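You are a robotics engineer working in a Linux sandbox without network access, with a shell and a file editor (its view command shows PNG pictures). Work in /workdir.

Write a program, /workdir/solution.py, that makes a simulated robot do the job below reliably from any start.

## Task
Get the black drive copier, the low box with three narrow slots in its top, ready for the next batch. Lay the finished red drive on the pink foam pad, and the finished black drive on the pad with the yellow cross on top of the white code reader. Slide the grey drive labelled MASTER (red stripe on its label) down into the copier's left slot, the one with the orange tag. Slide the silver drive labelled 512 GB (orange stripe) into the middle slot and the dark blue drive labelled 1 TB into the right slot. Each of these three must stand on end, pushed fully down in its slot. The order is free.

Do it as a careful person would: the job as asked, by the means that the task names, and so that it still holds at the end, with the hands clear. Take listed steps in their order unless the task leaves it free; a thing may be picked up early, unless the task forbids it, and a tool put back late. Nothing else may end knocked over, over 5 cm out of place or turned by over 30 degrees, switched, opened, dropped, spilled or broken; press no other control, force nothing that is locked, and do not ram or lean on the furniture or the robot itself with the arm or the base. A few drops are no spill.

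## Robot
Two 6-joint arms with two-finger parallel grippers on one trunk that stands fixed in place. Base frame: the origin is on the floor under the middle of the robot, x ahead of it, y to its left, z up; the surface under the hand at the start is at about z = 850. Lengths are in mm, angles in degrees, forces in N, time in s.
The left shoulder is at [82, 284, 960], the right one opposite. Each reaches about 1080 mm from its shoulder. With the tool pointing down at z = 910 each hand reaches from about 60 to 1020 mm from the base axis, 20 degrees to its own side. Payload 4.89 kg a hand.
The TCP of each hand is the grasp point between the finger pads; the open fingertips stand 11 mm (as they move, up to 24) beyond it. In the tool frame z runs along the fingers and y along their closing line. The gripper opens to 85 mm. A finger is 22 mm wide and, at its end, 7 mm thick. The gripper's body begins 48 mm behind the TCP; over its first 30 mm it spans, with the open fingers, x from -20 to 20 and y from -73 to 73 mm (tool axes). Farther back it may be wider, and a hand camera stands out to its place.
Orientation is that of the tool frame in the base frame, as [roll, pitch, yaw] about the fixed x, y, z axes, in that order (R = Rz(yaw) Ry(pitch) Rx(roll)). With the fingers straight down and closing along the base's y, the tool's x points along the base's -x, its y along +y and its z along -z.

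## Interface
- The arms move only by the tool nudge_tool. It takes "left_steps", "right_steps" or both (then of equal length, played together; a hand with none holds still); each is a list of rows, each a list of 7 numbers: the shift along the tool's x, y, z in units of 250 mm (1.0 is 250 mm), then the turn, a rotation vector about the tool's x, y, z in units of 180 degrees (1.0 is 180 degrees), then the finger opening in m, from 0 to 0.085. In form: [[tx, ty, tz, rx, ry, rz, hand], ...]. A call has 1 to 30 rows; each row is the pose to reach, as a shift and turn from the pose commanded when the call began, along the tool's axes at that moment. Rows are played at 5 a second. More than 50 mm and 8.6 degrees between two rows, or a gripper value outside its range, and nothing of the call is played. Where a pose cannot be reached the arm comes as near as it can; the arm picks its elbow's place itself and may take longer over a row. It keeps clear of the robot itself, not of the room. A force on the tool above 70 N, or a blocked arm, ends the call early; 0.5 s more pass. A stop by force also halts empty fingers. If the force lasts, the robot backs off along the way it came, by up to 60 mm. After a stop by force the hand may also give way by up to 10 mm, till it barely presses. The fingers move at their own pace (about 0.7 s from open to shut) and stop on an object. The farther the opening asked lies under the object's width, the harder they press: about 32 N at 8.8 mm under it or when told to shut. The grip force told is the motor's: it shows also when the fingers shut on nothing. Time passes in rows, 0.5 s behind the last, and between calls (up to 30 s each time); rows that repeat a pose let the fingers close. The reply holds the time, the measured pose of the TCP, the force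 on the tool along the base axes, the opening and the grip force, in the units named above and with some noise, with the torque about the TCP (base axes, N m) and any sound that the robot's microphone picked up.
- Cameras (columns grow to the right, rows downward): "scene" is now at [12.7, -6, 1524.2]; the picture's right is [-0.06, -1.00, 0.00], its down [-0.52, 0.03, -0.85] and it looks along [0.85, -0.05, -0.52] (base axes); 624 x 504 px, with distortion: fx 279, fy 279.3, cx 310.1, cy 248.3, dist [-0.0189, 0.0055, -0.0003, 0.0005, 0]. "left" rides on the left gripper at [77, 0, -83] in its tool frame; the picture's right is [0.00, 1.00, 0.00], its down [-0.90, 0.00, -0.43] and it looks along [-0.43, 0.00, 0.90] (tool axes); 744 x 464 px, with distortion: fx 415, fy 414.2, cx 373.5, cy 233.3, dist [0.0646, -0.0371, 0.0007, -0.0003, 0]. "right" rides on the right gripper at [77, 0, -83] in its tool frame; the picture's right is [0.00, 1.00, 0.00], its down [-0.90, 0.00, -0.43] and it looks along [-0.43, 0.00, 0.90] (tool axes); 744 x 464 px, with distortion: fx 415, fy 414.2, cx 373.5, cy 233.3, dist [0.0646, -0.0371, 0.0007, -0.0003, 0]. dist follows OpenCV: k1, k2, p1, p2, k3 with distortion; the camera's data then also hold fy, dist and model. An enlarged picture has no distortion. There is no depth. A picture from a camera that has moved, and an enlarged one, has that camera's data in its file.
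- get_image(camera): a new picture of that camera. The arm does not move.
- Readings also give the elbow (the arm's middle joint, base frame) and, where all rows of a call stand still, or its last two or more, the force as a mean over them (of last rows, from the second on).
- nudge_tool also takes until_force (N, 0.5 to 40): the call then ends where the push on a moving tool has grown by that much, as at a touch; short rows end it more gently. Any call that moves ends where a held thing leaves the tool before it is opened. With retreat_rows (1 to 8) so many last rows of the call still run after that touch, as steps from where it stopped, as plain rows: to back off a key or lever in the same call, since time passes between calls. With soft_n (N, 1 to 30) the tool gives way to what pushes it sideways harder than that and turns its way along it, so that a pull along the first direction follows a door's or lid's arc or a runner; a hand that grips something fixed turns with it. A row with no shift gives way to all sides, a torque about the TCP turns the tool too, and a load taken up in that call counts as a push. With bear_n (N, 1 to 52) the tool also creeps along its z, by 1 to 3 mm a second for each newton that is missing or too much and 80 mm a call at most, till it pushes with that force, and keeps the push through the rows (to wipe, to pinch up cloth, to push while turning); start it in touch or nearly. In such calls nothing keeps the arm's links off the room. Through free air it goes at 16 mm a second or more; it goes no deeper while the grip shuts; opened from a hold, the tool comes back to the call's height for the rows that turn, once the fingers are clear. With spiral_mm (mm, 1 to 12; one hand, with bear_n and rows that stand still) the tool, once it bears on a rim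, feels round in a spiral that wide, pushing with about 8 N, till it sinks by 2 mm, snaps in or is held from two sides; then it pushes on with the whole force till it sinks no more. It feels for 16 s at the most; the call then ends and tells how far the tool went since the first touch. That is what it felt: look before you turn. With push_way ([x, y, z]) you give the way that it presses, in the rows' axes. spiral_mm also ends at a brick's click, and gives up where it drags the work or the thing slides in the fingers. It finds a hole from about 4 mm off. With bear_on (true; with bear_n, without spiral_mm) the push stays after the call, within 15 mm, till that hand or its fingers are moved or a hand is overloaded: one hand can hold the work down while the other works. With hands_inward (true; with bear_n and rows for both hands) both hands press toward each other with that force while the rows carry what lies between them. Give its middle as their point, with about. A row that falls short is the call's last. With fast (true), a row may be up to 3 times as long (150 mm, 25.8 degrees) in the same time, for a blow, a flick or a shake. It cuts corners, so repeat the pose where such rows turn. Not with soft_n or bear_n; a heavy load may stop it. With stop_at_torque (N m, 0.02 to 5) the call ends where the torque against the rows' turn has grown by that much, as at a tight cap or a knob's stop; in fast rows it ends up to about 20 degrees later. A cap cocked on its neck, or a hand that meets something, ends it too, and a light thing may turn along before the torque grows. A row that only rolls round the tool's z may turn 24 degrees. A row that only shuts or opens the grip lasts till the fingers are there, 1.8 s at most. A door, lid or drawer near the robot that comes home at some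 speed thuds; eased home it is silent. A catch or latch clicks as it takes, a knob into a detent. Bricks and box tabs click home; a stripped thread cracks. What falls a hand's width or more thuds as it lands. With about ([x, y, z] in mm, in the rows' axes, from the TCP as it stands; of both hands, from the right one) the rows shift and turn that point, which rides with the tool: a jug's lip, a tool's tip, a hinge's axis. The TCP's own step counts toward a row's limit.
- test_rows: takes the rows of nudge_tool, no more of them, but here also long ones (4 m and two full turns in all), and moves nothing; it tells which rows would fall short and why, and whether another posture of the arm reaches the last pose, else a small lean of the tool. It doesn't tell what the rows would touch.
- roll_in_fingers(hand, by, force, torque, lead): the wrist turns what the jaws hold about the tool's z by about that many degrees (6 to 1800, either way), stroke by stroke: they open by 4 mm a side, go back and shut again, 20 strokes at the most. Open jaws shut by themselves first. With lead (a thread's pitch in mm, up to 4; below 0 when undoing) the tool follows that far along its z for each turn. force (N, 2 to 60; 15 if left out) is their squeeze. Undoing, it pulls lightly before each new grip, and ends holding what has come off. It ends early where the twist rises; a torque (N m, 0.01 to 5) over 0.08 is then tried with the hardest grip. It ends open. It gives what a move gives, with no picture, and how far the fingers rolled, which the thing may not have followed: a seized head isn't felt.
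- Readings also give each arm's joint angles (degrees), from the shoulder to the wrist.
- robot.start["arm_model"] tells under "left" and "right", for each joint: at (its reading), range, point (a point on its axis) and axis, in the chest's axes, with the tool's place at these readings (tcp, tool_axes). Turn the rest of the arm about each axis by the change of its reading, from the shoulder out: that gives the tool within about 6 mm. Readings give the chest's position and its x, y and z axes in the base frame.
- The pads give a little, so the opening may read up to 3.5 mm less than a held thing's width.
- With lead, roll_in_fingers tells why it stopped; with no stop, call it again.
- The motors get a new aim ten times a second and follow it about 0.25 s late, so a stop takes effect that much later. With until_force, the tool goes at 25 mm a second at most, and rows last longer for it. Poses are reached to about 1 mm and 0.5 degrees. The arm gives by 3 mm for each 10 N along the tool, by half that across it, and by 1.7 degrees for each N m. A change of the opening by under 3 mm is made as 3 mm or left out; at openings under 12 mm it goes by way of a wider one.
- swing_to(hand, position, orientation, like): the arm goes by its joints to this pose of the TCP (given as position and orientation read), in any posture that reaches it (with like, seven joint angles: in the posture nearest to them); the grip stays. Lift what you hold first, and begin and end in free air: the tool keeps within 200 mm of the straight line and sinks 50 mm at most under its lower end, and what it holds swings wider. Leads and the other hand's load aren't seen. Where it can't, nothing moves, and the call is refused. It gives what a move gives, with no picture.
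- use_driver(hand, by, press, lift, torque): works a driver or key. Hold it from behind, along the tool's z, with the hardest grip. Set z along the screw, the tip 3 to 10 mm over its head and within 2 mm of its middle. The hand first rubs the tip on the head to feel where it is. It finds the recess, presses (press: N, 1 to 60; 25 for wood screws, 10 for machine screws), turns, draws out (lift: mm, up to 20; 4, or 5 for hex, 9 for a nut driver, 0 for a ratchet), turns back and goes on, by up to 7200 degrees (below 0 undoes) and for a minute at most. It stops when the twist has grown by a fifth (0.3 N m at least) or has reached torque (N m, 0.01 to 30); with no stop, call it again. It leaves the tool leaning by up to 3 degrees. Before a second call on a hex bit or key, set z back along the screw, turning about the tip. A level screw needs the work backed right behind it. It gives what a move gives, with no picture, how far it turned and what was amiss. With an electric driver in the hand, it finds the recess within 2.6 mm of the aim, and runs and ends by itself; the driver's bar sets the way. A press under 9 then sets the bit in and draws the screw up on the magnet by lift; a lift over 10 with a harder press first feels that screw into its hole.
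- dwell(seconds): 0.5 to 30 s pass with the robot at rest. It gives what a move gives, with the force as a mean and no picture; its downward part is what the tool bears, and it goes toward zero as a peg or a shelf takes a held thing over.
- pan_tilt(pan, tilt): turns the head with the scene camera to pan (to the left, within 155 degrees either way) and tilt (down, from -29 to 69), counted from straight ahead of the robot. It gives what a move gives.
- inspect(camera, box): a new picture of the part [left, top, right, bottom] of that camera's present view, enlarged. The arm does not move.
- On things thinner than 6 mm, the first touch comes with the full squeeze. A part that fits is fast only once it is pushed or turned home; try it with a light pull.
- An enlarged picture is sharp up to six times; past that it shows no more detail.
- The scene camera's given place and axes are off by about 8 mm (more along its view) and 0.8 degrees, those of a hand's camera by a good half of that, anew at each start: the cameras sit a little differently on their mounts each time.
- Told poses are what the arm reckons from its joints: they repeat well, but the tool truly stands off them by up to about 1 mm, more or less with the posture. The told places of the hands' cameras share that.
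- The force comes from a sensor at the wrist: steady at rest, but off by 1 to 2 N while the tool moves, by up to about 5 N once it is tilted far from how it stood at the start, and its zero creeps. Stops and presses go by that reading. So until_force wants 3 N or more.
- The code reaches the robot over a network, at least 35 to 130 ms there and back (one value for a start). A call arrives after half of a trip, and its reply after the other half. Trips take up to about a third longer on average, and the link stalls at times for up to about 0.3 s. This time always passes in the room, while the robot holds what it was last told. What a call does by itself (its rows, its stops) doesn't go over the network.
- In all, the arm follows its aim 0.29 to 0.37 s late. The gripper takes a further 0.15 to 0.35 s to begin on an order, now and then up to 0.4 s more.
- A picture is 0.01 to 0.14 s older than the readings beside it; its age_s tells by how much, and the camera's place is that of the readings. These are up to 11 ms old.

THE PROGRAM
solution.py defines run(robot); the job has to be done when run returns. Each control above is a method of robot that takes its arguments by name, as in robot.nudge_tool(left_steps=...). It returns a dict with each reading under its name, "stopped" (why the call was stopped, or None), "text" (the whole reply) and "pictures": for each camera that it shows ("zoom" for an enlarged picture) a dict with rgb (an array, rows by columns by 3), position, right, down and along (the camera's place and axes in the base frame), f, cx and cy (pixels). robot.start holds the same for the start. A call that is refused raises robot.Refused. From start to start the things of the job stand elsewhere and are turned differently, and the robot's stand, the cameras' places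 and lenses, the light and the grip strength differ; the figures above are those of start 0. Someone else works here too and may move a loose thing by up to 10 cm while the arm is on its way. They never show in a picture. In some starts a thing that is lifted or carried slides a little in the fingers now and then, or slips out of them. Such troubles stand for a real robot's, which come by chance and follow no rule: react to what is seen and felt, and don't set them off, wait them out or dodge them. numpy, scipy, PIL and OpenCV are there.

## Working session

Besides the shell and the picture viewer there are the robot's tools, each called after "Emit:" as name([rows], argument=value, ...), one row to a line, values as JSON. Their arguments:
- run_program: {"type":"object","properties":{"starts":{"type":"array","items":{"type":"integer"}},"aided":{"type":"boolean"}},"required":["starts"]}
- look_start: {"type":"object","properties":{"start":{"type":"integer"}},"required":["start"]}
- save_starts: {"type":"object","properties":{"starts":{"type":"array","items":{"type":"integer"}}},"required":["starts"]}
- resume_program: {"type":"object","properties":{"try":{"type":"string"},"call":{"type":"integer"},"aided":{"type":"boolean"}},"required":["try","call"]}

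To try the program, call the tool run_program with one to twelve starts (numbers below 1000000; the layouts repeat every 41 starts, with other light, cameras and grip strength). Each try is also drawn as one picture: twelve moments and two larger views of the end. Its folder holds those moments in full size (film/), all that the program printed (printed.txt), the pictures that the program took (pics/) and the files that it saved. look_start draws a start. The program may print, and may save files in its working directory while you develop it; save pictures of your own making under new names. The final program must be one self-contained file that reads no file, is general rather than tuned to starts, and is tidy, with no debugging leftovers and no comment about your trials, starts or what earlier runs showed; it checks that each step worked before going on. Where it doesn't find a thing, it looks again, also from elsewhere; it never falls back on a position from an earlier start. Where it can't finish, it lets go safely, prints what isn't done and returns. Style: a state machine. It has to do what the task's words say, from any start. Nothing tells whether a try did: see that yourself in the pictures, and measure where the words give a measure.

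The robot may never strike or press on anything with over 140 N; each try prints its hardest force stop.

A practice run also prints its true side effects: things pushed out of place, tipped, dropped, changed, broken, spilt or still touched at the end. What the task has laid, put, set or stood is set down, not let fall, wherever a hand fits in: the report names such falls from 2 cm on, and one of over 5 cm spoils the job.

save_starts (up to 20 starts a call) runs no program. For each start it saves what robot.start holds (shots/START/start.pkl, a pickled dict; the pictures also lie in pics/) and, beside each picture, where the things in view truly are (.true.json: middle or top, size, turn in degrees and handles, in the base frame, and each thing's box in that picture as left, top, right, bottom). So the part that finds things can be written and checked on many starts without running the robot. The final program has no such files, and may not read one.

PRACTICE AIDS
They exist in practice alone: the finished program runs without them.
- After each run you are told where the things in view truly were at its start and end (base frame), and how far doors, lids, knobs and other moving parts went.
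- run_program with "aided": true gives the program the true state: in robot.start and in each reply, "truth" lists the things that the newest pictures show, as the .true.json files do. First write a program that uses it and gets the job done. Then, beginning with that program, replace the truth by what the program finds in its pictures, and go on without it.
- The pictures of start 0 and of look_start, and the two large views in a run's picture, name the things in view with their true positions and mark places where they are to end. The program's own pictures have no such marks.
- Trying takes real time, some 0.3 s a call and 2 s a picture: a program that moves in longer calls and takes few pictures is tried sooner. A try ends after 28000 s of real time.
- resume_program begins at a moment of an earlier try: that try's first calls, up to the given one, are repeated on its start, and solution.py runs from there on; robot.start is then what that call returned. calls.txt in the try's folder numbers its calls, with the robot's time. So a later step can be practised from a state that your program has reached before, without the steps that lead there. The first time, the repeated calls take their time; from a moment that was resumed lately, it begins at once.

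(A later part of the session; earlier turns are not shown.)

```bash
cd /workdir && sed -n 560,1000p solution.py
```

```text
        return View(self.robot.inspect(camera="scene", box=box)["pictures"]["zoom"], self.mount)


# ---------------------------------------------------------------- arms

class Setback(Exception):
    """A step did not work out."""


# Keep-out boxes (x0, x1, y0, y1, z0, z1) about the middle slot's mouth and the yellow cross.
AROUND_COPIER = {
    "bench": (-540, 400, -700, 1200, -130, -80), "copier": (-92, 82, -182, 182, -80, 0),
    "controls": (-114, -90, -160, 52, -60, -20), "monitor": (180, 270, -400, 140, -80, 400),
    "cabinet": (-5, 340, 222, 640, -80, 420), "cabinet handle": (-42, -5, 575, 615, 70, 300),
    "valve": (-30, -5, 235, 345, -55, 15), "dispenser": (-115, -55, 210, 270, -80, 10),
    "fan": (130, 330, -620, -400, -80, 230), "instruments": (-250, 340, 700, 1200, -80, 200),
    "pen": (-245, -97, -216, -202, -80, -69), "brackets": (-70, -44, -202, 202, -80, -73)}
AROUND_READER = {
    "reader": (-76, 98, -106, 106, -62, 0), "button": (-84, -76, -45, -18, -40, -12),
    "post": (72, 98, -96, -68, 0, 245), "boom": (-5, 98, -96, 5, 205, 250),
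    "scanner": (-28, 28, -28, 28, 170, 240), "front brackets": (-59, -34, -120, 120, -62, -54),
    "rear brackets": (52, 78, -120, 120, -62, -54)}

# Balls (x, y, z, radius) that cover the hand above its fingers, in the tool frame.
HAND = np.array([(0, 52, -42, 21), (0, -52, -42, 21), (0, 50, -75, 23), (0, -50, -75, 23),
                 (0, 18, -68, 24), (0, -18, -68, 24), (0, 0, -95, 32), (-43, 0, -103, 24),
                 (81, 0, -103, 21), (52, 0, -118, 12), (0, 0, -130, 44), (0, 0, -165, 42),
                 (0, 0, -200, 42), (0, 0, -240, 44), (0, 0, -265, 42)], float)
FINGER_WIDTH, FINGER_THICKNESS = 22.0, 7.0
FINGER_BACK = (12, 13), (22, 13), (32, 14), (40, 19)    # distance from the end, thickness there
WIDE_OPEN, RELEASE, SQUEEZE, SHUT = 85.0, 80.0, 58.0, 0.0
MOST_ROWS = 30
GIVE = 0.55    # how far the leaning hand yields to each newton
CAMERA_AT, LINE_OF_SIGHT = np.array([77.0, 0, -83]), np.array([-0.276, 0, 0.961])


def fingertip(opening):
    """How far the fingertips stand beyond the TCP."""
    return np.interp(opening, (SHUT, 40, 70, WIDE_OPEN), (23.7, 22.2, 16, 11))


def hand_at(heading, lean):
    """Fingers down with the camera toward `heading`; `lean` points them toward that side."""
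    return turn("ZYX", [heading, -lean, 180])


def finger_marks(opening, margin):
    """Points over the ends of both fingers, in the tool frame."""
    xs = np.linspace(-1, 1, 5) * (FINGER_WIDTH / 2 + margin)
    ys = opening / 2 + np.linspace(0, FINGER_THICKNESS + margin, 4)
    return np.array(list(itertools.product(xs, np.r_[ys, -ys], [fingertip(opening)])))


def finger_hull(opening, margin):
    """Points over the ends and the thicker backs of both fingers, in the tool frame."""
    backs = [(x, side * (opening / 2 + thickness + margin), fingertip(opening) - distance)
             for distance, thickness in FINGER_BACK for x in (-10, 0, 10) for side in (1, -1)]
    return np.vstack([finger_marks(opening, margin), backs])


def boxes_about(pose, boxes):
    limits = np.reshape(list(boxes.values()), (-1, 3, 2))
    return [(pose @ shift(*box.mean(axis=1)), box[:, 1] - box[:, 0]) for box in limits]


class Room:
    """Obstacles, given as the poses and sizes of boxes."""

    def __init__(self, boxes):
        self.frames = inverse(np.array([pose for pose, _ in boxes]))
        self.halves = np.array([size for _, size in boxes])[:, None] / 2

    def gaps(self, points, radii=0.0):
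        """How far the points, or balls about them, stay from each box."""
        local = points @ self.frames[:, :3, :3].transpose(0, 2, 1) + self.frames[:, None, :3, 3]
        beyond = np.abs(local) - self.halves
        distance = norm(np.maximum(beyond, 0), axis=2) + np.minimum(beyond.max(axis=2), 0)
        return np.min(distance - radii, axis=1)

    def clearance(self, points):
        return self.gaps(points).min()


class Arm:
    """One arm: what it can reach, the room that it takes up, and its moves."""

    def __init__(self, robot, hand):
        self.robot, self.hand, self.reply = robot, hand, robot.start
        self.opening = WIDE_OPEN
        self.mount = np.eye(4)
        model = robot.start["arm_model"][hand]
        points, lateral = np.array(model["point"]), np.array(model["axis"][1])
        flat = points - np.outer(points @ lateral, lateral)
        self.base = robot.start["chest position"] + points[0] @ robot.start["chest axes"]
        self.offset = (points[5] - points[0]) @ lateral
        self.upper, self.fore = norm(flat[3] - flat[1]), norm(flat[4] - flat[3])
        self.neck = abs((points[6] - points[5]) @ model["axis"][5])
        self.length = abs((model["tcp"] - points[5]) @ model["axis"][6])
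        self.rest = shift(380, 1.1 * self.base[1], BENCH_TOP + 350) @ hand_at(180, 0)

    @property
    def pose(self):
        return (shift(*self.reply[f"{self.hand}_position"])
                @ turn("xyz", self.reply[f"{self.hand}_orientation"]))

    @property
    def width(self):
        return self.reply[f"{self.hand}_grip_width"]

    @property
    def holds_drive(self):
        return self.opening == SQUEEZE and self.width > SQUEEZE + 2

    def bearing(self, tool):
        """The direction of the arm's plane, in radians."""
        x, y, _ = apply(tool, [0, 0, -self.length]) - self.base
        return np.arctan2(y, x) - np.arcsin(np.clip(self.offset / np.hypot(x, y), -1, 1))

    def gaps(self, tool, room):
        """How far hand and arm stay from each obstacle and from the limits of their reach."""
        bearing = self.bearing(tool)
        ahead = np.array([np.cos(bearing), np.sin(bearing), 0])
        lateral = np.array([-ahead[1], ahead[0], 0])
        neck = np.cross(tool[:3, 2], lateral)
        neck /= norm(neck)
        knuckle = apply(tool, [0, 0, -self.length]) - self.neck * neck
        wrist = knuckle - self.offset * lateral
        reach = wrist - self.base
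        span = norm(reach)
        along = (span ** 2 + self.upper ** 2 - self.fore ** 2) / (2 * span)
        rise = np.sqrt(max(self.upper ** 2 - along ** 2, 0))
        elbow = self.base + (along * reach + rise * np.cross(reach, lateral)) / span
        links = np.vstack([knuckle + np.outer([60, 20, -15], neck),
                           np.linspace(knuckle, wrist + 0.15 * (wrist - knuckle), 5),
                           np.linspace(wrist, elbow, 10)])
        twist_left = np.degrees(np.arccos(np.clip(tool[:3, 0] @ neck, -1, 1))) - 8
        limits = 1.5 * (self.upper + self.fore - 4 - span), reach @ ahead - 130, 2 * twist_left
        return np.r_[room.gaps(np.vstack([apply(tool, HAND[:, :3]), links]),
                               np.r_[HAND[:, 3], np.full(len(links), 44.0)]), limits]

    def clearance(self, tool, room):
        return self.gaps(tool, room).min()

    def steps(self, begin, end, stride):
        """Poses that ease from one pose to another and keep the wrist off its end stop."""
        def coordinates(tool):
            heading, roll, pitch = Rotation.from_matrix(
                (tool @ FLIPPED)[:3, :3]).as_euler("ZXY", degrees=True)
            bearing = np.degrees(self.bearing(tool))
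            return np.r_[tool[:3, 3], bearing + (heading - bearing) % 360, roll, pitch]

        first = coordinates(begin)
        way = coordinates(end) - first
        count = int(max(norm(way[:3]) / stride, np.abs(way[3:]).sum() / 7.5)) + 1
        shares = np.r_[(np.arange(count) + 0.5) / count, 1.0]
        return [shift(*at[:3]) @ turn("ZXY", at[3:]) @ FLIPPED
                for at in first + np.outer(shares, way)]

    def play(self, poses, origin, **options):
        """Go through the poses from the one last commanded; return why it ended early, if so."""
        holding = self.holds_drive
        rows = [(to_vector(inverse(origin) @ pose) / np.repeat([250, 180], 3)).tolist()
                + [self.opening / 1000] for pose in poses]
        self.reply = self.robot.nudge_tool(**{f"{self.hand}_steps": rows}, **options)
        if holding and not self.holds_drive:
            raise Setback("the drive left the fingers")
        return self.reply["stopped"]

    def move(self, *waypoints, stride=20):
        legs = itertools.pairwise([self.pose, *waypoints])
        poses = [pose for leg in legs for pose in self.steps(*leg, stride)]
        for part in np.array_split(poses, (len(poses) - 1) // MOST_ROWS + 1):
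            stopped = self.play(part, self.pose)
            if stopped:
                raise Setback(stopped)

    def feel(self, target, force, stride=3):
        """Creep toward the target till something pushes back, and leave no push on it."""
        stride = max(stride, apart(self.pose, target)[0] / (MOST_ROWS - 2))
        touched = self.play(self.steps(self.pose, target, stride), self.pose, until_force=force)
        if not touched and not near(self.pose, target, 2, 2):
            self.play([self.pose], target)
        return bool(touched)

    def grip(self, opening):
        self.opening = opening
        self.play([self.pose], self.pose)

    def withdraw(self):
        """Go from the pose of the start back toward the trunk, then aside."""
        back = self.rest.copy()
        back[:2, 3] = back[0, 3] + 40, self.pose[1, 3]
        self.move(back, self.rest, stride=40)

    def back_off(self, room):
        """Draw the fingers away from what they were at."""
        along, upward = self.pose @ shift(z=-45), shift(z=40) @ self.pose
        is_free = self.clearance(along, room) > min(self.clearance(upward, room), 10)
        self.move(along if is_free else upward)

    def travel(self, target, room, load=None):
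        """Move by a clear route; `load` is a held drive's pose in the tool frame."""
        if load is None:
            tips = finger_hull(self.opening, 2)
        else:
            grid = itertools.product(np.linspace(-0.5, 0.5, 5), (-0.5, 0, 0.5), (-0.5, 0.5))
            tips = np.vstack([finger_hull(DRIVE[1], 2), apply(load, list(grid) * DRIVE)])

        def gaps(tool):
            return np.r_[self.gaps(tool, room), room.gaps(apply(tool, tips))]

        def ways_out(tool):
            back = -tool[:3, 2] * (120, 120, 0)
            home = (self.base - tool[:3, 3]) * (0.15, 0.15, 0)
            return [shift(*aside) @ shift(z=up) @ tool for aside in (np.zeros(3), back, home)
                    for up in (0, 35, 90, 160) if up or norm(aside) > 20]

        @functools.cache
        def is_clear(first, second, margin):
            is_straight = apart(nodes[first], nodes[second])[1] < 20
            return all(np.all(gaps(tool) > np.minimum(at_ends - 2, margin))
                       and (is_straight or room.clearance(apply(tool, tips)) > margin)
                       for tool in self.steps(nodes[first], nodes[second], 15))

        def length(route):
            return sum(norm(nodes[a][:3, 3] - nodes[b][:3, 3]) + 30
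                       for a, b in itertools.pairwise(route))

        at_ends = np.minimum(gaps(self.pose), gaps(target))
        hub = shift(480, self.base[1] / 4, BENCH_TOP + 200) @ hand_at(180, 0)
        exits, entries = ways_out(self.pose), ways_out(target)
        nodes = [self.pose, target, hub, *exits, *entries]
        stops = [None, *range(3, 3 + len(exits))], [None, 2], [None, *range(-len(entries), 0)]
        routes = [[0, *filter(None, between), 1] for between in itertools.product(*stops)]
        for margin, route in itertools.product((12, 3), sorted(routes, key=length)):
            if all(is_clear(*leg, margin) for leg in itertools.pairwise(route)):
                return self.move(*(nodes[k] for k in route[1:]), stride=40 if load is None else 25)
        raise Setback("there is no clear way for the arm")

    def viewpoint(self, point, room, distance=190, heading=180, lean=15):
        """A clear pose from which the camera sees the point, as near as may be to the one asked."""
        options = itertools.product((0, -25, 25, -50, 50, -90, 90), (0, -15, -30, -45), (0, 60))
        for swing, tilt, farther in sorted(options, key=lambda option: np.abs(option).sum()):
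            tool = (shift(*point) @ hand_at(heading + swing, max(lean + tilt, -45))
                    @ shift(*-(CAMERA_AT + (distance + farther) * LINE_OF_SIGHT)))
            if min(self.clearance(tool, room),
                   room.clearance(apply(tool, finger_marks(WIDE_OPEN, 0)))) > 30:
                return tool
        return None

    def fingertips_on(self, point, room, depth=0.0):
        """The most upright clear pose with the lowest edge of the shut fingers on the point."""
        for heading, lean in itertools.product((180, 135, 225, 90, 270), (0, -15, -30, -40)):
            edge = shift(-np.sign(lean) * FINGER_WIDTH / 2, 0, fingertip(SHUT))
            tool = shift(*point) @ hand_at(heading, lean) @ inverse(edge)
            if min(self.clearance(shift(z=up) @ tool, room) for up in (-depth, 20)) > 8:
                return tool
        raise Setback("the fingertips cannot be brought there")

    def look(self):
        return View(self.robot.get_image(camera=self.hand)["pictures"][self.hand], self.mount)


def grasp_on_drive(heading, lean, along):
    """The tool in a lying drive's frame, the gripping fingers just above its underside."""
    drop = (fingertip(DRIVE[1]) * np.cos(np.radians(lean))
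            + FINGER_WIDTH / 2 * abs(np.sin(np.radians(lean))))
    return turn("z", heading) @ shift(along, 0, drop + 0.4 - DRIVE[2] / 2) @ hand_at(0, lean)


# ---------------------------------------------------------------- the bench

SEATED = shift(z=DRIVE[0] / 2 - SLOT_DEPTH) @ UPRIGHT    # from the slot's mouth
SEAT = {name: shift(y=offset) @ SEATED for name, offset in SLOT_OFFSET.items()}
LEFT_SLOT = shift(y=SLOT_OFFSET["master"])
HOME = {"red": "foam", "black": "reader", **dict.fromkeys(SEAT, "copier")}
ON_PAD = {"red": shift(0, 0, (FOAM[2] + DRIVE[2]) / 2), "black": shift(-5, 0, DRIVE[2] / 2)}
PAD_LIMITS = {"red": (62, 45), "black": (58, 74)}
TOPS = BENCH_TOP, COPIER_TOP, READER_TOP


class Bench(dict):
    """The poses of the things, by name, as they were last seen."""

    def __init__(self):
        super().__init__()
        self.pressed_home = set()

    def room(self, *without):
        boxes = boxes_about(self["copier"], AROUND_COPIER)
        boxes += boxes_about(self["reader"], AROUND_READER)
        sizes = {"foam": FOAM, **dict.fromkeys(DRIVES, DRIVE)}
        return Room(boxes + [(pose, sizes[name]) for name, pose in self.items()
                             if name in sizes and name not in without])

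    def depth(self, name):
        """How deep a drive stands in its own slot; 0 if it is elsewhere."""
        if name not in SEAT:
            return 0.0
        pose = inverse(self["copier"] @ shift(y=SLOT_OFFSET[name])) @ self[name]
        is_over = abs(pose[0, 3]) < 12 and abs(pose[1, 3]) < 10 and pose[2, 0] < -0.985
        return max(DRIVE[0] / 2 - pose[2, 3], 0.0) if is_over else 0.0

    def is_done(self, name):
        if name not in self or HOME[name] not in self:
            return False
        if name in SEAT:
            return name in self.pressed_home and self.depth(name) > SLOT_DEPTH - 3.5
        pose = inverse(self[HOME[name]] @ ON_PAD[name]) @ self[name]
        return (np.all(np.abs(corners(pose, DRIVE)[:, :2]) < PAD_LIMITS[name])
                and abs(pose[2, 3]) < 5 and tilt_of(pose) < 8)

    def is_blocked(self, name):
        """Whether another drive covers this one's slot."""
        if name not in SEAT:
            return False
        above = [(0, SLOT_OFFSET[name] + y, DRIVE[2] / 2) for y in (-35, 0, 35)]
        return self.room(name).clearance(apply(self["copier"], above)) < 0

    def note(self, view, name, seen):
        """Take a sighting's pose, levelled if the drive is seen to lie on a hard top."""
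        sunk = max(BENCH_TOP - corners(seen.pose, DRIVE)[:, 2].min(), 0)
        to_camera = view.pose[:3, 3] - seen.pose[:3, 3]
        self[name] = pose = shift(*to_camera * sunk / to_camera[2]) @ seen.pose
        for top in TOPS:
            level = levelled(pose, top + DRIVE[2] / 2)
            if near(pose, level, min(1 + 8 * view.pixel_size(level), 8), 3.5):
                guess = view.levelled(pose, level[2, 3])
                self[name] = refine(view, seen.pattern, guess, LEVEL).pose
        if isinstance(seen.pattern, Silhouette):
            self[name] = self[name] @ FLIPPED

    def locate(self, view, name, reach=130, least_merit=1.55):
        """Look for a drive near its last pose and note where it is now."""
        last = self[name]
        if name in SEAT and near(last, self["copier"] @ SEAT[name], 30, 15):
            seen = find_label(view, name, self["copier"] @ SEAT[name], 40, 10, IN_SLOT,
                              LABEL_IN_SLOT)
        elif tilt_of(last) > 120:
            seen, least_merit = self.resting_back(view, name, last[:3, 3], reach), 0
        else:
            seen = find_label(view, name, last, reach)
        if not seen or seen.merit < least_merit:
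            return False
        self.note(view, name, seen)
        return True

    def pick_out(self, view, name, point, reach):
        """Look for a drive that may lie, lean or stand any way, and note where it is."""
        if name in SEAT:
            self[name] = self["copier"] @ SEAT[name]
            if self.locate(view, name) and self.depth(name):
                return True
            del self[name]
        seen = (find_tilted_label(view, name, point, reach)
                or self.resting_back(view, name, point, reach))
        if seen:
            self.note(view, name, seen)
        else:
            self.pop(name, None)
        return bool(seen)

    def resting_back(self, view, name, point, reach):
        """The clearest and most level sighting of a drive's back that has something under it."""
        room = self.room(name)
        guesses = [view.levelled(shift(*point), top + DRIVE[2] / 2) for top in TOPS]
        propped = view.levelled(shift(*point), BENCH_TOP + FOAM[2])
        found = [find_back(view, name, guess, reach)
                 for guess in guesses + planes_through(view, propped[:3, 3], 20)]
        resting = [seen for seen in found if seen and room.clearance(seen.pose[None, :3, 3]) > -10
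                   and room.clearance(corners(seen.pose, DRIVE)) < 14]
        return max(resting, key=lambda seen: seen.support - tilt_of(seen.pose) / 150, default=None)

    def open_ways(self, name, length):
        """Shifts of this length by which a drive slides without meeting things or falling."""
        room, middle = self.room(name), self[name][None, :3, 3]
        body = corners(self[name], DRIVE * (1, 1, 0))
        least = np.minimum(room.gaps(body), 0) - 2
        askew = (yaw_of(inverse(self["copier"]) @ self[name]) + 45) % 90 - 45
        ways = [(self["copier"] @ turn("z", askew + heading))[:3, 0] * length
                for heading in (180, 140, 220, 90, 270, 0)]
        return [way for way in ways
                if all(np.all(room.gaps(body + share * way) > least) for share in (0.3, 0.6, 1))
                and room.clearance(middle + 1.4 * way) < room.clearance(middle) + 15]

    def free_places(self, name, attitude):
        """Places on the bare front of the bench, in the copier's frame, with their cost."""
        height = BENCH_TOP - COPIER_TOP + corners(attitude, DRIVE)[:, 2].max()
        others = [pose[:2, 3] for other, pose in self.items() if other != name]
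        places = []
        for x, y in itertools.product((-330, -370, -410), range(-200, 241, 40)):
            spot = apply(self["copier"], [x, y, 0])[:2]
            if norm(others - spot, axis=1).min() > 135:
                places.append((shift(x, y, height) @ attitude, norm(self[name][:2, 3] - spot) / 30))
        return places


# ---------------------------------------------------------------- planning

class State(Enum):
    SURVEY = auto()
    CHOOSE = auto()
    EXAMINE = auto()
    GRASP = auto()
    LAY = auto()
    INSERT = auto()
    PRESS = auto()
    DRAG = auto()
    RECOVER = auto()
    LET_GO = auto()
    SEARCH = auto()
    CHECK = auto()
    END = auto()


@dataclass
class Plan:
    """How to take a drive (`grasp`, in its frame) and where it goes (`place`, in the anchor's)."""
    grasp: np.ndarray
    opening: float
    anchor: str
    place: np.ndarray
    then: State


def grasps(headings, leans, alongs, side=np.eye(4)):
    """Grasps across a drive's width, each with its cost: upright and central is best."""
    return [(side @ grasp_on_drive(heading, lean, along), (abs(lean) + abs(along)) / 4)
            for heading, lean, along in itertools.product(headings, leans, alongs)]


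class Planner:
    """Chooses the grasp and the next place for one drive."""

    def __init__(self, bench, name, view, arm, failed):
        self.bench, self.name, self.view, self.arm, self.failed = bench, name, view, arm, failed
        self.pose, self.room = bench[name], bench.room(name)

    def plan(self):
        """Straight to the goal if the drive lies well for that, else to a better place first."""
        side, attitude = np.eye(4), turn("z", 180)
```

```bash
cd /workdir && sed -n 1000,1502p solution.py
```

```text
        side, attitude = np.eye(4), turn("z", 180)
        anchor, then, lies_well = HOME[self.name], State.LAY, True
        if tilt_of(self.pose) > 120:
            side = attitude = FLIPPED
            choices = grasps([180], [-45], [20], side)
            anchor, goals = "copier", self.bench.free_places(self.name, UPRIGHT)
        elif self.name in FINISHED:
            choices = grasps((0, 180), (20, 0, -20, -30, -35, -40, -45), (0, 10, 20, -10, -20))
            angles = (0, 180) if self.name == "red" else (90, 270, 100, 280, 110, 290, 0, 180)
            goals = [(ON_PAD[self.name] @ turn("z", angle), rank // 2)
                     for rank, angle in enumerate(angles)]
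        else:
            choices, goals = grasps([0], [45], [-20]), [(SEAT[self.name], 0)]
            then, lies_well = State.INSERT, self.pose[1, 1] < -np.cos(np.radians(50))
        direct = self.best(choices, anchor, goals, then) if lies_well else None
        return direct or self.best(
            grasps((0, 180), (0, 20, -20, 45, -45), (0, 15, -15, 30, -30, 42, -42), side),
            "copier", self.stopovers(attitude, choices, anchor, goals), State.LAY)

    def space(self, tool, rise):
        return min(self.arm.clearance(shift(z=up) @ tool, self.room) for up in (0, rise))

    def stopovers(self, attitude, choices, anchor, goals):
        """Free places from which the drive can be taken on to a goal, with their cost."""
        onward = [one for one, _ in choices
                  if any(self.space(self.bench[anchor] @ goal @ one, 15) > 5 for goal, _ in goals)]
        copier = self.bench["copier"]
        return [(place, cost) for place, cost in self.bench.free_places(self.name, attitude)
                if not near(copier @ place, self.pose, 20, 20)
                and any(self.space(copier @ place @ one, 35) > 14 for one in onward)]

    def finger_room(self, centred):
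        """Cost, grasp and opening with which the fingers come down most freely, or None."""
        on_mat = corners(self.pose, DRIVE)[:, 2].max() < BENCH_TOP + DRIVE[2] + 3
        options = []
        for opening, aside, cost in ((81, 0, 0), (76, 0, 3), (77, 1.5, 5), (77, -1.5, 5)):
            grasp = centred @ shift(y=aside)
            if self.room.clearance(apply(self.pose @ grasp, finger_hull(opening, 1.5))) > 0:
                marks = apply(self.pose @ grasp, finger_marks(opening, 1.5))
                marks[:, 2] = BENCH_TOP
                covered = 1 - mat_share(self.view, marks) if on_mat else 0
                options.append((cost + 40 * covered, grasp, opening))
        return min(options, key=lambda option: option[0], default=None)

    def best(self, choices, anchor, places, then):
        best, most = None, -np.inf
        for centred, awkwardness in choices:
            tool = self.pose @ centred
            fingers = self.finger_room(centred) if tilt_of(tool) > 122 else None
            if fingers is None:
                continue
            tightness, grasp, opening = fingers
            failures = sum(near(tool, other, 8, 10) for other in self.failed)
            space = self.space(tool, 35)
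            merit = min(space, 20) - awkwardness - tightness - 30 * failures
            for place, cost in places:
                if space < 5 or merit - cost + 20 <= most:
                    continue
                spare = self.space(self.bench[anchor] @ place @ grasp, 15)
                if spare > 5 and merit - cost + min(spare, 20) > most:
                    most = merit - cost + min(spare, 20)
                    best = Plan(grasp, opening, anchor, place, then)
        return best


# ---------------------------------------------------------------- the job

GAZES = (0, 44), (20, 40), (-20, 40)
WORK_AREA = (680, 0, BENCH_TOP), (440, 1000, 0)    # middle and size of what the arm can reach
SEARCH_TILES = [(x, y, -50) for y in (80, -200, 360, -480) for x in (-280, 0)]    # from the copier
TRIES_PER_DRIVE = 24
MOST_MISSES = 2
MOST_SURVEYS = 3
MOST_SETBACKS = 50


class Job:
    """The state machine. Each state is a method that returns the next state."""

    def __init__(self, robot):
        self.robot = robot
        self.head = Head(robot)
        self.arm = Arm(robot, "left")
        self.bench = Bench()
        self.tries = dict.fromkeys(DRIVES, 0)
        self.misses = dict.fromkeys(DRIVES, 0)    # blocked grips since the drive last moved
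        self.failed_grasps = []
        self.dragged_from = []
        self.lookouts = {}    # for each lost drive, where it has not been looked for yet
        self.name = None    # the drive being dealt with
        self.plan = None
        self.load = None    # its pose in the tool frame, from the grip to the release
        self.detours = 0    # setbacks since that grip

    def run(self):
        handlers = {State.SURVEY: self.survey, State.CHOOSE: self.choose,
                    State.EXAMINE: self.examine, State.GRASP: self.grasp, State.LAY: self.lay,
                    State.INSERT: self.insert, State.PRESS: self.press, State.DRAG: self.drag,
                    State.RECOVER: self.recover, State.LET_GO: self.let_go,
                    State.SEARCH: self.search, State.CHECK: self.check}
        state, setbacks = State.SURVEY, 0
        while state is not State.END:
            try:
                state = handlers[state]()
            except (Setback, self.robot.Refused) as setback:
                print(f"{state.name} ({self.name or 'bench'}): {setback}")
                setbacks += 1
                if setbacks >= MOST_SETBACKS:
                    self.tries = dict.fromkeys(DRIVES, TRIES_PER_DRIVE)
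                if state is State.SURVEY:
                    state = State.SURVEY if setbacks < MOST_SURVEYS else State.END
                else:
                    state = State.RECOVER if setbacks <= MOST_SETBACKS + 3 else State.END
        undone = [name for name in DRIVES if not self.bench.is_done(name)]
        print(f"Not in place: {', '.join(undone)}" if undone else "All five drives are in place.")

    # -- steps that several states share

    def pending(self):
        return [name for name in DRIVES if self.tries[name] < TRIES_PER_DRIVE
                and not self.bench.is_done(name) and not self.bench.is_blocked(name)]

    def park(self):
        self.arm.opening = WIDE_OPEN
        if not near(self.arm.pose, self.arm.rest, 10, 5):
            self.arm.travel(self.arm.rest, self.bench.room())

    def look_at(self, point, **how):
        room = self.bench.room()
        tool = self.arm.viewpoint(point, room, **how)
        if tool is None:
            raise Setback("the camera cannot be brought there")
        self.arm.opening = WIDE_OPEN
        self.arm.travel(tool, room)
        return self.arm.look()

    def look_at_drive(self):
        pose = self.bench[self.name]
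        if 25 < tilt_of(pose) < 120:
            return self.look_at(pose[:3, 3], lean=15 - tilt_of(pose) / 2,
                                heading=np.degrees(np.arctan2(pose[1, 2], pose[0, 2])))
        return self.look_at(pose[:3, 3], distance=190 if tilt_of(pose) < 120 else 230)

    def calibrate(self, point):
        """Learn how the hand's camera sits on its mount by seeing things from several sides."""
        top = apply(self.bench["copier"], [-20, 30, 0])
        seen = []
        for at, distance, heading, lean in ((point, 270, 135, 10), (point, 270, 230, 10),
                                            (point, 170, 180, 15), (top, 260, 200, -15),
                                            (top, 200, 160, -25)):
            view = self.look_at(at, distance=distance, heading=heading, lean=lean)
            found = [(name, find_label(view, name, self.bench[name], 60, 10))
                     for name in DRIVES if name in self.bench]
            found.append(("tag", find(view, TAGGED_SLOT, self.bench["copier"] @ LEFT_SLOT,
                                      60, 10, LOOSE)))
            seen += [(name, one) for name, one in found if one and one.support > 0.8
                     and view.shows(apply(one.pose, one.pattern.points)).all()]
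        clearest = dict(sorted(seen, key=lambda item: item[1].merit))
        places = {}
        for (name, one), top in itertools.product(clearest.items(), (BENCH_TOP, COPIER_TOP)):
            level = levelled(one.pose, top + one.pattern.height)
            if near(one.pose, level, 30, 6):
                places[name] = level
        seen = [(name, one) for name, one in seen
                if name in places and near(one.pose, clearest[name].pose, 25, 6)]
        if len(seen) < len(places) + 1:
            raise Setback("too little was seen to calibrate the camera")
        self.arm.mount, places = adjust((5, 5, 6, 0.6, 0.6, 0.6), seen, places, RESTING)
        return places

    def find_landmark(self, wide, pattern, height):
        """A close view from the head, and the sighting in it, of a mark on a level top."""
        middle = shift(*WORK_AREA[0][:2], height)
        for _, guess in matches(wide, pattern, middle, 560, range(-20, 21, 10), 2)[:3]:
            view = self.head.look(guess[:3, 3], (220, 300, 0))
            seen = find(view, pattern, guess, 30, 10, LOOSE)
            if seen:
                return view, seen
        return None, None

    def locate_in_hand(self, view):
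        """Measure how the drive sits in the fingers; it may have slid or swung about them."""
        pivot = shift(z=fingertip(DRIVE[1]))
        for swing in (0, 12, -12, 25, -25):
            guess = self.arm.pose @ pivot @ turn("y", swing) @ inverse(pivot) @ self.load
            seen = find(view, LABEL[self.name], guess, 30, 10, HELD)
            if seen and seen.support > (0.68 if view.facing(seen.pose) > 0.3 else 0.85):
                self.load = inverse(self.arm.pose) @ seen.pose
                return True
        return False

    def tool_for(self, goal, up):
        """The tool pose that holds the drive so far above its goal."""
        tool = goal @ inverse(self.load)
        if self.arm.clearance(tool, self.bench.room(self.name)) < -3:
            raise Setback("there is no room for the hand at the goal")
        return shift(z=up) @ tool

    def carry(self, goal, up):
        self.arm.travel(self.tool_for(goal, up), self.bench.room(self.name), self.load)

    def lift(self):
        """Raise the held drive off what it rests on, or out of a slot."""
        sunk = -self.bench.room(self.name).clearance(corners(self.arm.pose @ self.load, DRIVE))
        self.arm.move(shift(z=18 + max(sunk, -17)) @ self.arm.pose, stride=8)
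        self.locate_in_hand(self.arm.look())

    def release(self):
        """Let go of the drive; return whether it is then seen where it was put."""
        self.bench[self.name], self.load = self.arm.pose @ self.load, None
        self.arm.grip(RELEASE)
        self.arm.back_off(self.bench.room(self.name))
        return (self.bench.locate(self.arm.look(), self.name, 40)
                or self.bench.locate(self.look_at_drive(), self.name, 40))

    def track_foam(self):
        """Look at the foam pad past the held drive till it is seen where it was expected."""
        for aside, up in ((75, 50), (-75, 60), (110, 130), (75, 50)):
            last = self.bench["foam"]
            self.carry(last @ shift(0, aside, up) @ self.plan.place, 0)
            view = self.arm.look()
            self.locate_in_hand(view)
            found = find_foam(view, last)
            if found is not None:
                self.bench["foam"] = found
                if near(last, found, 8, 6):
                    return
        del self.bench["foam"]
        raise Setback("the foam pad is not where it was")

    def line_up(self):
        """Hang the drive over its slot by sight; return its seat as seen from there."""
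        slot = self.bench["copier"] @ shift(y=SLOT_OFFSET[self.name])
        for _ in range(4):
            view = self.arm.look()
            if not self.locate_in_hand(view):
                raise Setback("the drive is not seen in the fingers")
            seen = find(view, SLOT, slot, 6, 0)
            if seen and seen.support > 0.75 and abs(seen.pose[2, 3] - COPIER_TOP) < 1.5:
                slot = levelled(seen.pose, seen.pose[2, 3])
            seat = slot @ SEATED
            above = self.tool_for(seat, SLOT_DEPTH + 14)
            if near(self.arm.pose, above, 4, 2):
                break
            self.arm.move(above)
        return seat

    def touch(self, point, depth=0.0):
        """Set the shut fingers down on a point of the drive."""
        tool = self.arm.fingertips_on(point, self.bench.room(self.name), depth)
        self.arm.opening = SHUT
        self.arm.travel(shift(z=20) @ tool, self.bench.room())
        if not self.arm.feel(shift(z=-12) @ tool, 5):
            raise Setback("the fingertips missed the drive")

    def search_views(self):
        """Yield the views not yet tried for this drive, each with the point to search about."""
        if self.name not in self.lookouts:
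            hint = self.bench.get(self.name, self.bench["copier"])[:3, 3].copy()
            hint[2] = min(hint[2], COPIER_TOP - 20)
            tiles = apply(self.bench["copier"], SEARCH_TILES)
            self.lookouts[self.name] = itertools.chain(
                itertools.product([hint, *tiles], [None]),
                itertools.product([hint, *tiles[:4]], (180, 100, 260)))
        for point, heading in self.lookouts[self.name]:
            if heading is None:
                self.park()
                yield self.head.look(point, (380, 440, 60)), point
            elif self.arm.viewpoint(point, self.bench.room(), 330, heading, 0) is not None:
                yield self.look_at(point, distance=330, heading=heading, lean=0), point

    # -- states

    def survey(self):
        """Clear the head's view, find the things, and calibrate the cameras on them."""
        self.arm.withdraw()
        Arm(self.robot, "right").withdraw()
        for gaze in GAZES:
            self.head.turn_to(*gaze)
            wide = self.head.look(*WORK_AREA)
            _, tag = self.find_landmark(wide, TAGGED_SLOT, COPIER_TOP)
            reader_view, cross = self.find_landmark(wide, CROSS, READER_TOP)
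            if tag and cross:
                break
        else:
            raise Setback("the copier or the reader was not found")
        bench = self.bench
        bench["copier"] = wide.levelled(tag.pose, COPIER_TOP) @ inverse(LEFT_SLOT)
        bench["reader"] = wide.levelled(cross.pose, READER_TOP)
        middle = apply(bench["copier"], [-150, 90, -50])
        view = self.head.look(middle, (380, 560, 0))
        seen = {"tag": tag}
        for name in DRIVES:
            height = (COPIER_TOP if name in FINISHED else BENCH_TOP) + DRIVE[2] / 2
            one = find_label(view, name, shift(*middle[:2], height), 320)
            if one:
                seen[name], bench[name] = one, view.levelled(one.pose, height)
        loose = [bench[name][:3, 3] for name in SEAT if name in bench]
        places = self.calibrate(np.mean(loose or [middle], axis=0))
        self.head.mount, _ = adjust((10, 10, 14, 1, 1, 1),
                                    [item for item in seen.items() if item[0] in places], places)
        for name, one in seen.items():
            places.setdefault(name, one.told @ self.head.mount @ inverse(one.told) @ one.pose)
        bench["copier"] = levelled(places.pop("tag"), COPIER_TOP) @ inverse(LEFT_SLOT)
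        bench.update(places)
        spot = reader_view.project([cross.pose[:3, 3]])
        for earlier in (view, reader_view):
            earlier.pose = earlier.told @ self.head.mount
        bench["reader"] = (shift(*reader_view.on_level(spot, READER_TOP)[0])
                           @ turn("z", yaw_of(cross.pose)))
        foam = find_foam(view)
        if foam is not None:
            bench["foam"] = foam
        return State.CHOOSE

    def choose(self):
        """Take up the first drive that is not yet in place."""
        if not self.pending():
            return State.CHECK
        self.name = self.pending()[0]
        self.tries[self.name] += 1
        is_known = self.name in self.bench and HOME[self.name] in self.bench
        return State.EXAMINE if is_known else State.SEARCH

    def examine(self):
        """Look at the drive from close by and decide what to do with it."""
        bench, name, before = self.bench, self.name, self.bench[self.name]
        view = self.look_at_drive()
        if not bench.locate(view, name) and not bench.pick_out(view, name, before[:3, 3], 60):
            bench[name] = before
            return State.SEARCH
        for other in self.pending():
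            if other != name and other in bench and view.shows(corners(bench[other], DRIVE)).all():
                bench.locate(view, other)
        if bench.is_done(name) or apart(before, bench[name])[0] > 40:
            return State.CHOOSE
        if bench.depth(name) > 3:
            return State.PRESS
        self.plan = Planner(bench, name, view, self.arm, self.failed_grasps).plan()
        return State.GRASP if self.plan and self.misses[name] < MOST_MISSES else State.DRAG

    def grasp(self):
        """See that the drive is still there, grip it and lift it."""
        arm, bench, name, plan = self.arm, self.bench, self.name, self.plan
        planned = bench[name]
        arm.opening = plan.opening
        arm.travel(shift(z=35) @ planned @ plan.grasp, bench.room())
        view = arm.look()
        is_seen = tilt_of(planned) < 120 and bench.locate(view, name, least_merit=0)
        is_missing = not is_seen and view.facing(planned) > 0.3
        if is_missing or not near(planned, bench[name], 6, 6):
            self.failed_grasps.append(planned @ plan.grasp)
            return State.CHOOSE
        tool = bench[name] @ plan.grasp
        arm.move(shift(z=28) @ tool)
        arm.feel(tool, 6, stride=5)
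        if arm.pose[2, 3] < tool[2, 3] + 2.5:
            arm.grip(SQUEEZE)
        if not arm.holds_drive or abs(arm.width - DRIVE[1]) > 4:
            self.failed_grasps.append(tool)
            self.misses[name] += 1
            arm.grip(plan.opening)
            raise Setback("the fingers did not get the drive")
        self.load = inverse(arm.pose) @ bench[name]
        self.load[1, 3] = 0
        self.detours = self.misses[name] = 0
        self.lookouts.clear()
        self.lift()
        return plan.then

    def lay(self):
        """Lower the drive onto its place till it touches, and let go."""
        arm, plan = self.arm, self.plan
        if plan.anchor == "foam":
            self.track_foam()
        goal = self.bench[plan.anchor] @ plan.place
        self.carry(goal, 18)
        if self.locate_in_hand(arm.look()):
            arm.move(self.tool_for(goal, 8))
        touched = arm.feel(self.tool_for(goal, -10), 5)
        if not touched or abs((arm.pose @ self.load)[2, 3] - goal[2, 3]) > 10:
            raise Setback("the drive did not come to rest where it should")
        return State.CHOOSE if self.release() else State.SEARCH

    def insert(self):
        """Find the slot's mouth with the drive's end, then slide the drive down."""
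        arm, bench, name = self.arm, self.bench, self.name
        self.carry(bench["copier"] @ SEAT[name], SLOT_DEPTH + 25)
        for ahead, left, force in ((0, 0, 12), (0, 0, 18), (1.8, 0, 12), (-1.8, 0, 12),
                                   (0, 2, 12), (0, -2, 12)):
            seat = shift(ahead, left) @ self.line_up()
            arm.move(self.tool_for(seat, SLOT_DEPTH + 5))
            arm.feel(self.tool_for(seat, SLOT_DEPTH - 7 - GIVE * force), force, stride=2)
            is_seen = self.locate_in_hand(arm.look())
            if is_seen and (arm.pose @ self.load)[2, 3] < seat[2, 3] + SLOT_DEPTH - 3.5:
                break
            arm.move(shift(z=22) @ arm.pose, stride=8)
        else:
            raise Setback("the drive does not enter its slot")
        arm.feel(self.tool_for(seat, -8), 22)
        if not self.release():
            return State.SEARCH
        return State.PRESS if bench.depth(name) > 3 else State.CHOOSE

    def press(self):
        """Push a drive that stands in its slot all the way down with the shut fingers."""
        arm, bench, name = self.arm, self.bench, self.name
        end = [-DRIVE[0] / 2, 0, 0]
        top, seated = apply(bench[name], end), apply(bench["copier"] @ SEAT[name], end)
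        self.touch(top, top[2] - seated[2])
        if arm.feel(shift(*(seated - top) * (0.5, 0.5, 1)) @ shift(z=-30) @ arm.pose, 35):
            bench.pressed_home.add(name)
        arm.move(shift(z=25) @ arm.pose)
        return State.CHOOSE if bench.locate(self.look_at_drive(), name) else State.SEARCH

    def drag(self):
        """Draw a drive that leaves no room for a grip toward the open bench, by its top."""
        arm, pose = self.arm, self.bench[self.name]
        self.misses[self.name] = 0
        ways = self.bench.open_ways(self.name, 30)
        if not ways:
            raise Setback("there is no room to take or shift the drive")
        stuck = sum(near(pose, earlier, 10, 180) for earlier in self.dragged_from)
        way = shift(*ways[stuck % len(ways)])
        self.dragged_from.append(pose)
        self.touch(pose[:3, 3] + np.sign(pose[2, 2]) * pose[:3, 2] * DRIVE[2] / 2)
        bearing = shift(z=-4) @ arm.pose
        arm.play([bearing, *arm.steps(bearing, way @ bearing, 4)], arm.pose, until_force=25)
        self.bench[self.name] = way @ pose
        arm.move(shift(z=30) @ arm.pose)
        return State.CHOOSE

    def recover(self):
        """After a setback: take a held drive to the bench, or get the empty hand clear."""
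        arm, bench, name = self.arm, self.bench, self.name
        room = bench.room(name)
        if self.load is None or not arm.holds_drive:
            is_lost = self.load is not None
            if is_lost:
                bench[name], self.load = arm.pose @ self.load, None
            if arm.opening == SQUEEZE:
                arm.grip(WIDE_OPEN)
            if not near(arm.pose, arm.rest, 10, 5):
                arm.back_off(room)
            return State.SEARCH if is_lost else State.CHOOSE
        self.detours += 1
        if self.detours > 3:
            return State.LET_GO
        self.lift()
        grasp = inverse(self.load)
        places = [option for heading in (180, 0, 90, 270) for side in (np.eye(4), FLIPPED)
                  for option in bench.free_places(name, turn("z", heading) @ side)]
        for place, _ in sorted(places, key=lambda option: option[1]):
            if (not near(place, self.plan.place, 60, 180)
                    and arm.clearance(bench["copier"] @ place @ grasp, room) > 10):
                self.plan = Plan(grasp, RELEASE, "copier", place, State.LAY)
                return State.LAY
        return State.LET_GO

    def let_go(self):
        """Lower the held drive till it rests on something, and open the fingers."""
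        arm = self.arm
        height = corners(arm.pose @ self.load, DRIVE)[:, 2].min() - BENCH_TOP
        arm.feel(shift(z=-height - 15) @ arm.pose, 4)
        return State.CHOOSE if self.release() else State.SEARCH

    def search(self):
        """Look for the drive, or its pad, near its last place and then all over the bench."""
        bench, name = self.bench, self.name
        for view, point in self.search_views():
            if HOME[name] not in bench:
                foam = find_foam(view)
                if foam is not None:
                    bench["foam"] = foam
                    return State.CHOOSE
            elif bench.pick_out(view, name, point, 190):
                spot = bench[name][:3, 3]
                is_parked = near(self.arm.pose, self.arm.rest, 10, 5)
                closer = self.head.look(spot, (180, 180, 60)) if is_parked else view
                if bench.pick_out(closer, name, spot, 30):
                    return State.CHOOSE
        self.tries[name] = TRIES_PER_DRIVE
        return State.CHOOSE

    def check(self):
        """With the hands clear, see that each drive is still where it was put."""
        bench = self.bench
        self.park()
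        for name in filter(bench.is_done, DRIVES):
            measured = bench[name]
            view = self.head.look(measured[:3, 3], (240, 280, 60))
            if bench.locate(view, name) and view.offset(measured, bench[name]) < 8:
                bench[name] = measured
            else:
                del bench[name]
            foam = find_foam(view, bench["foam"]) if name == "red" else None
            if foam is not None and not near(foam, bench["foam"], 10, 10):
                bench["foam"] = foam
        return State.CHOOSE if self.pending() else State.END


def run(robot):
    Job(robot).run()
```

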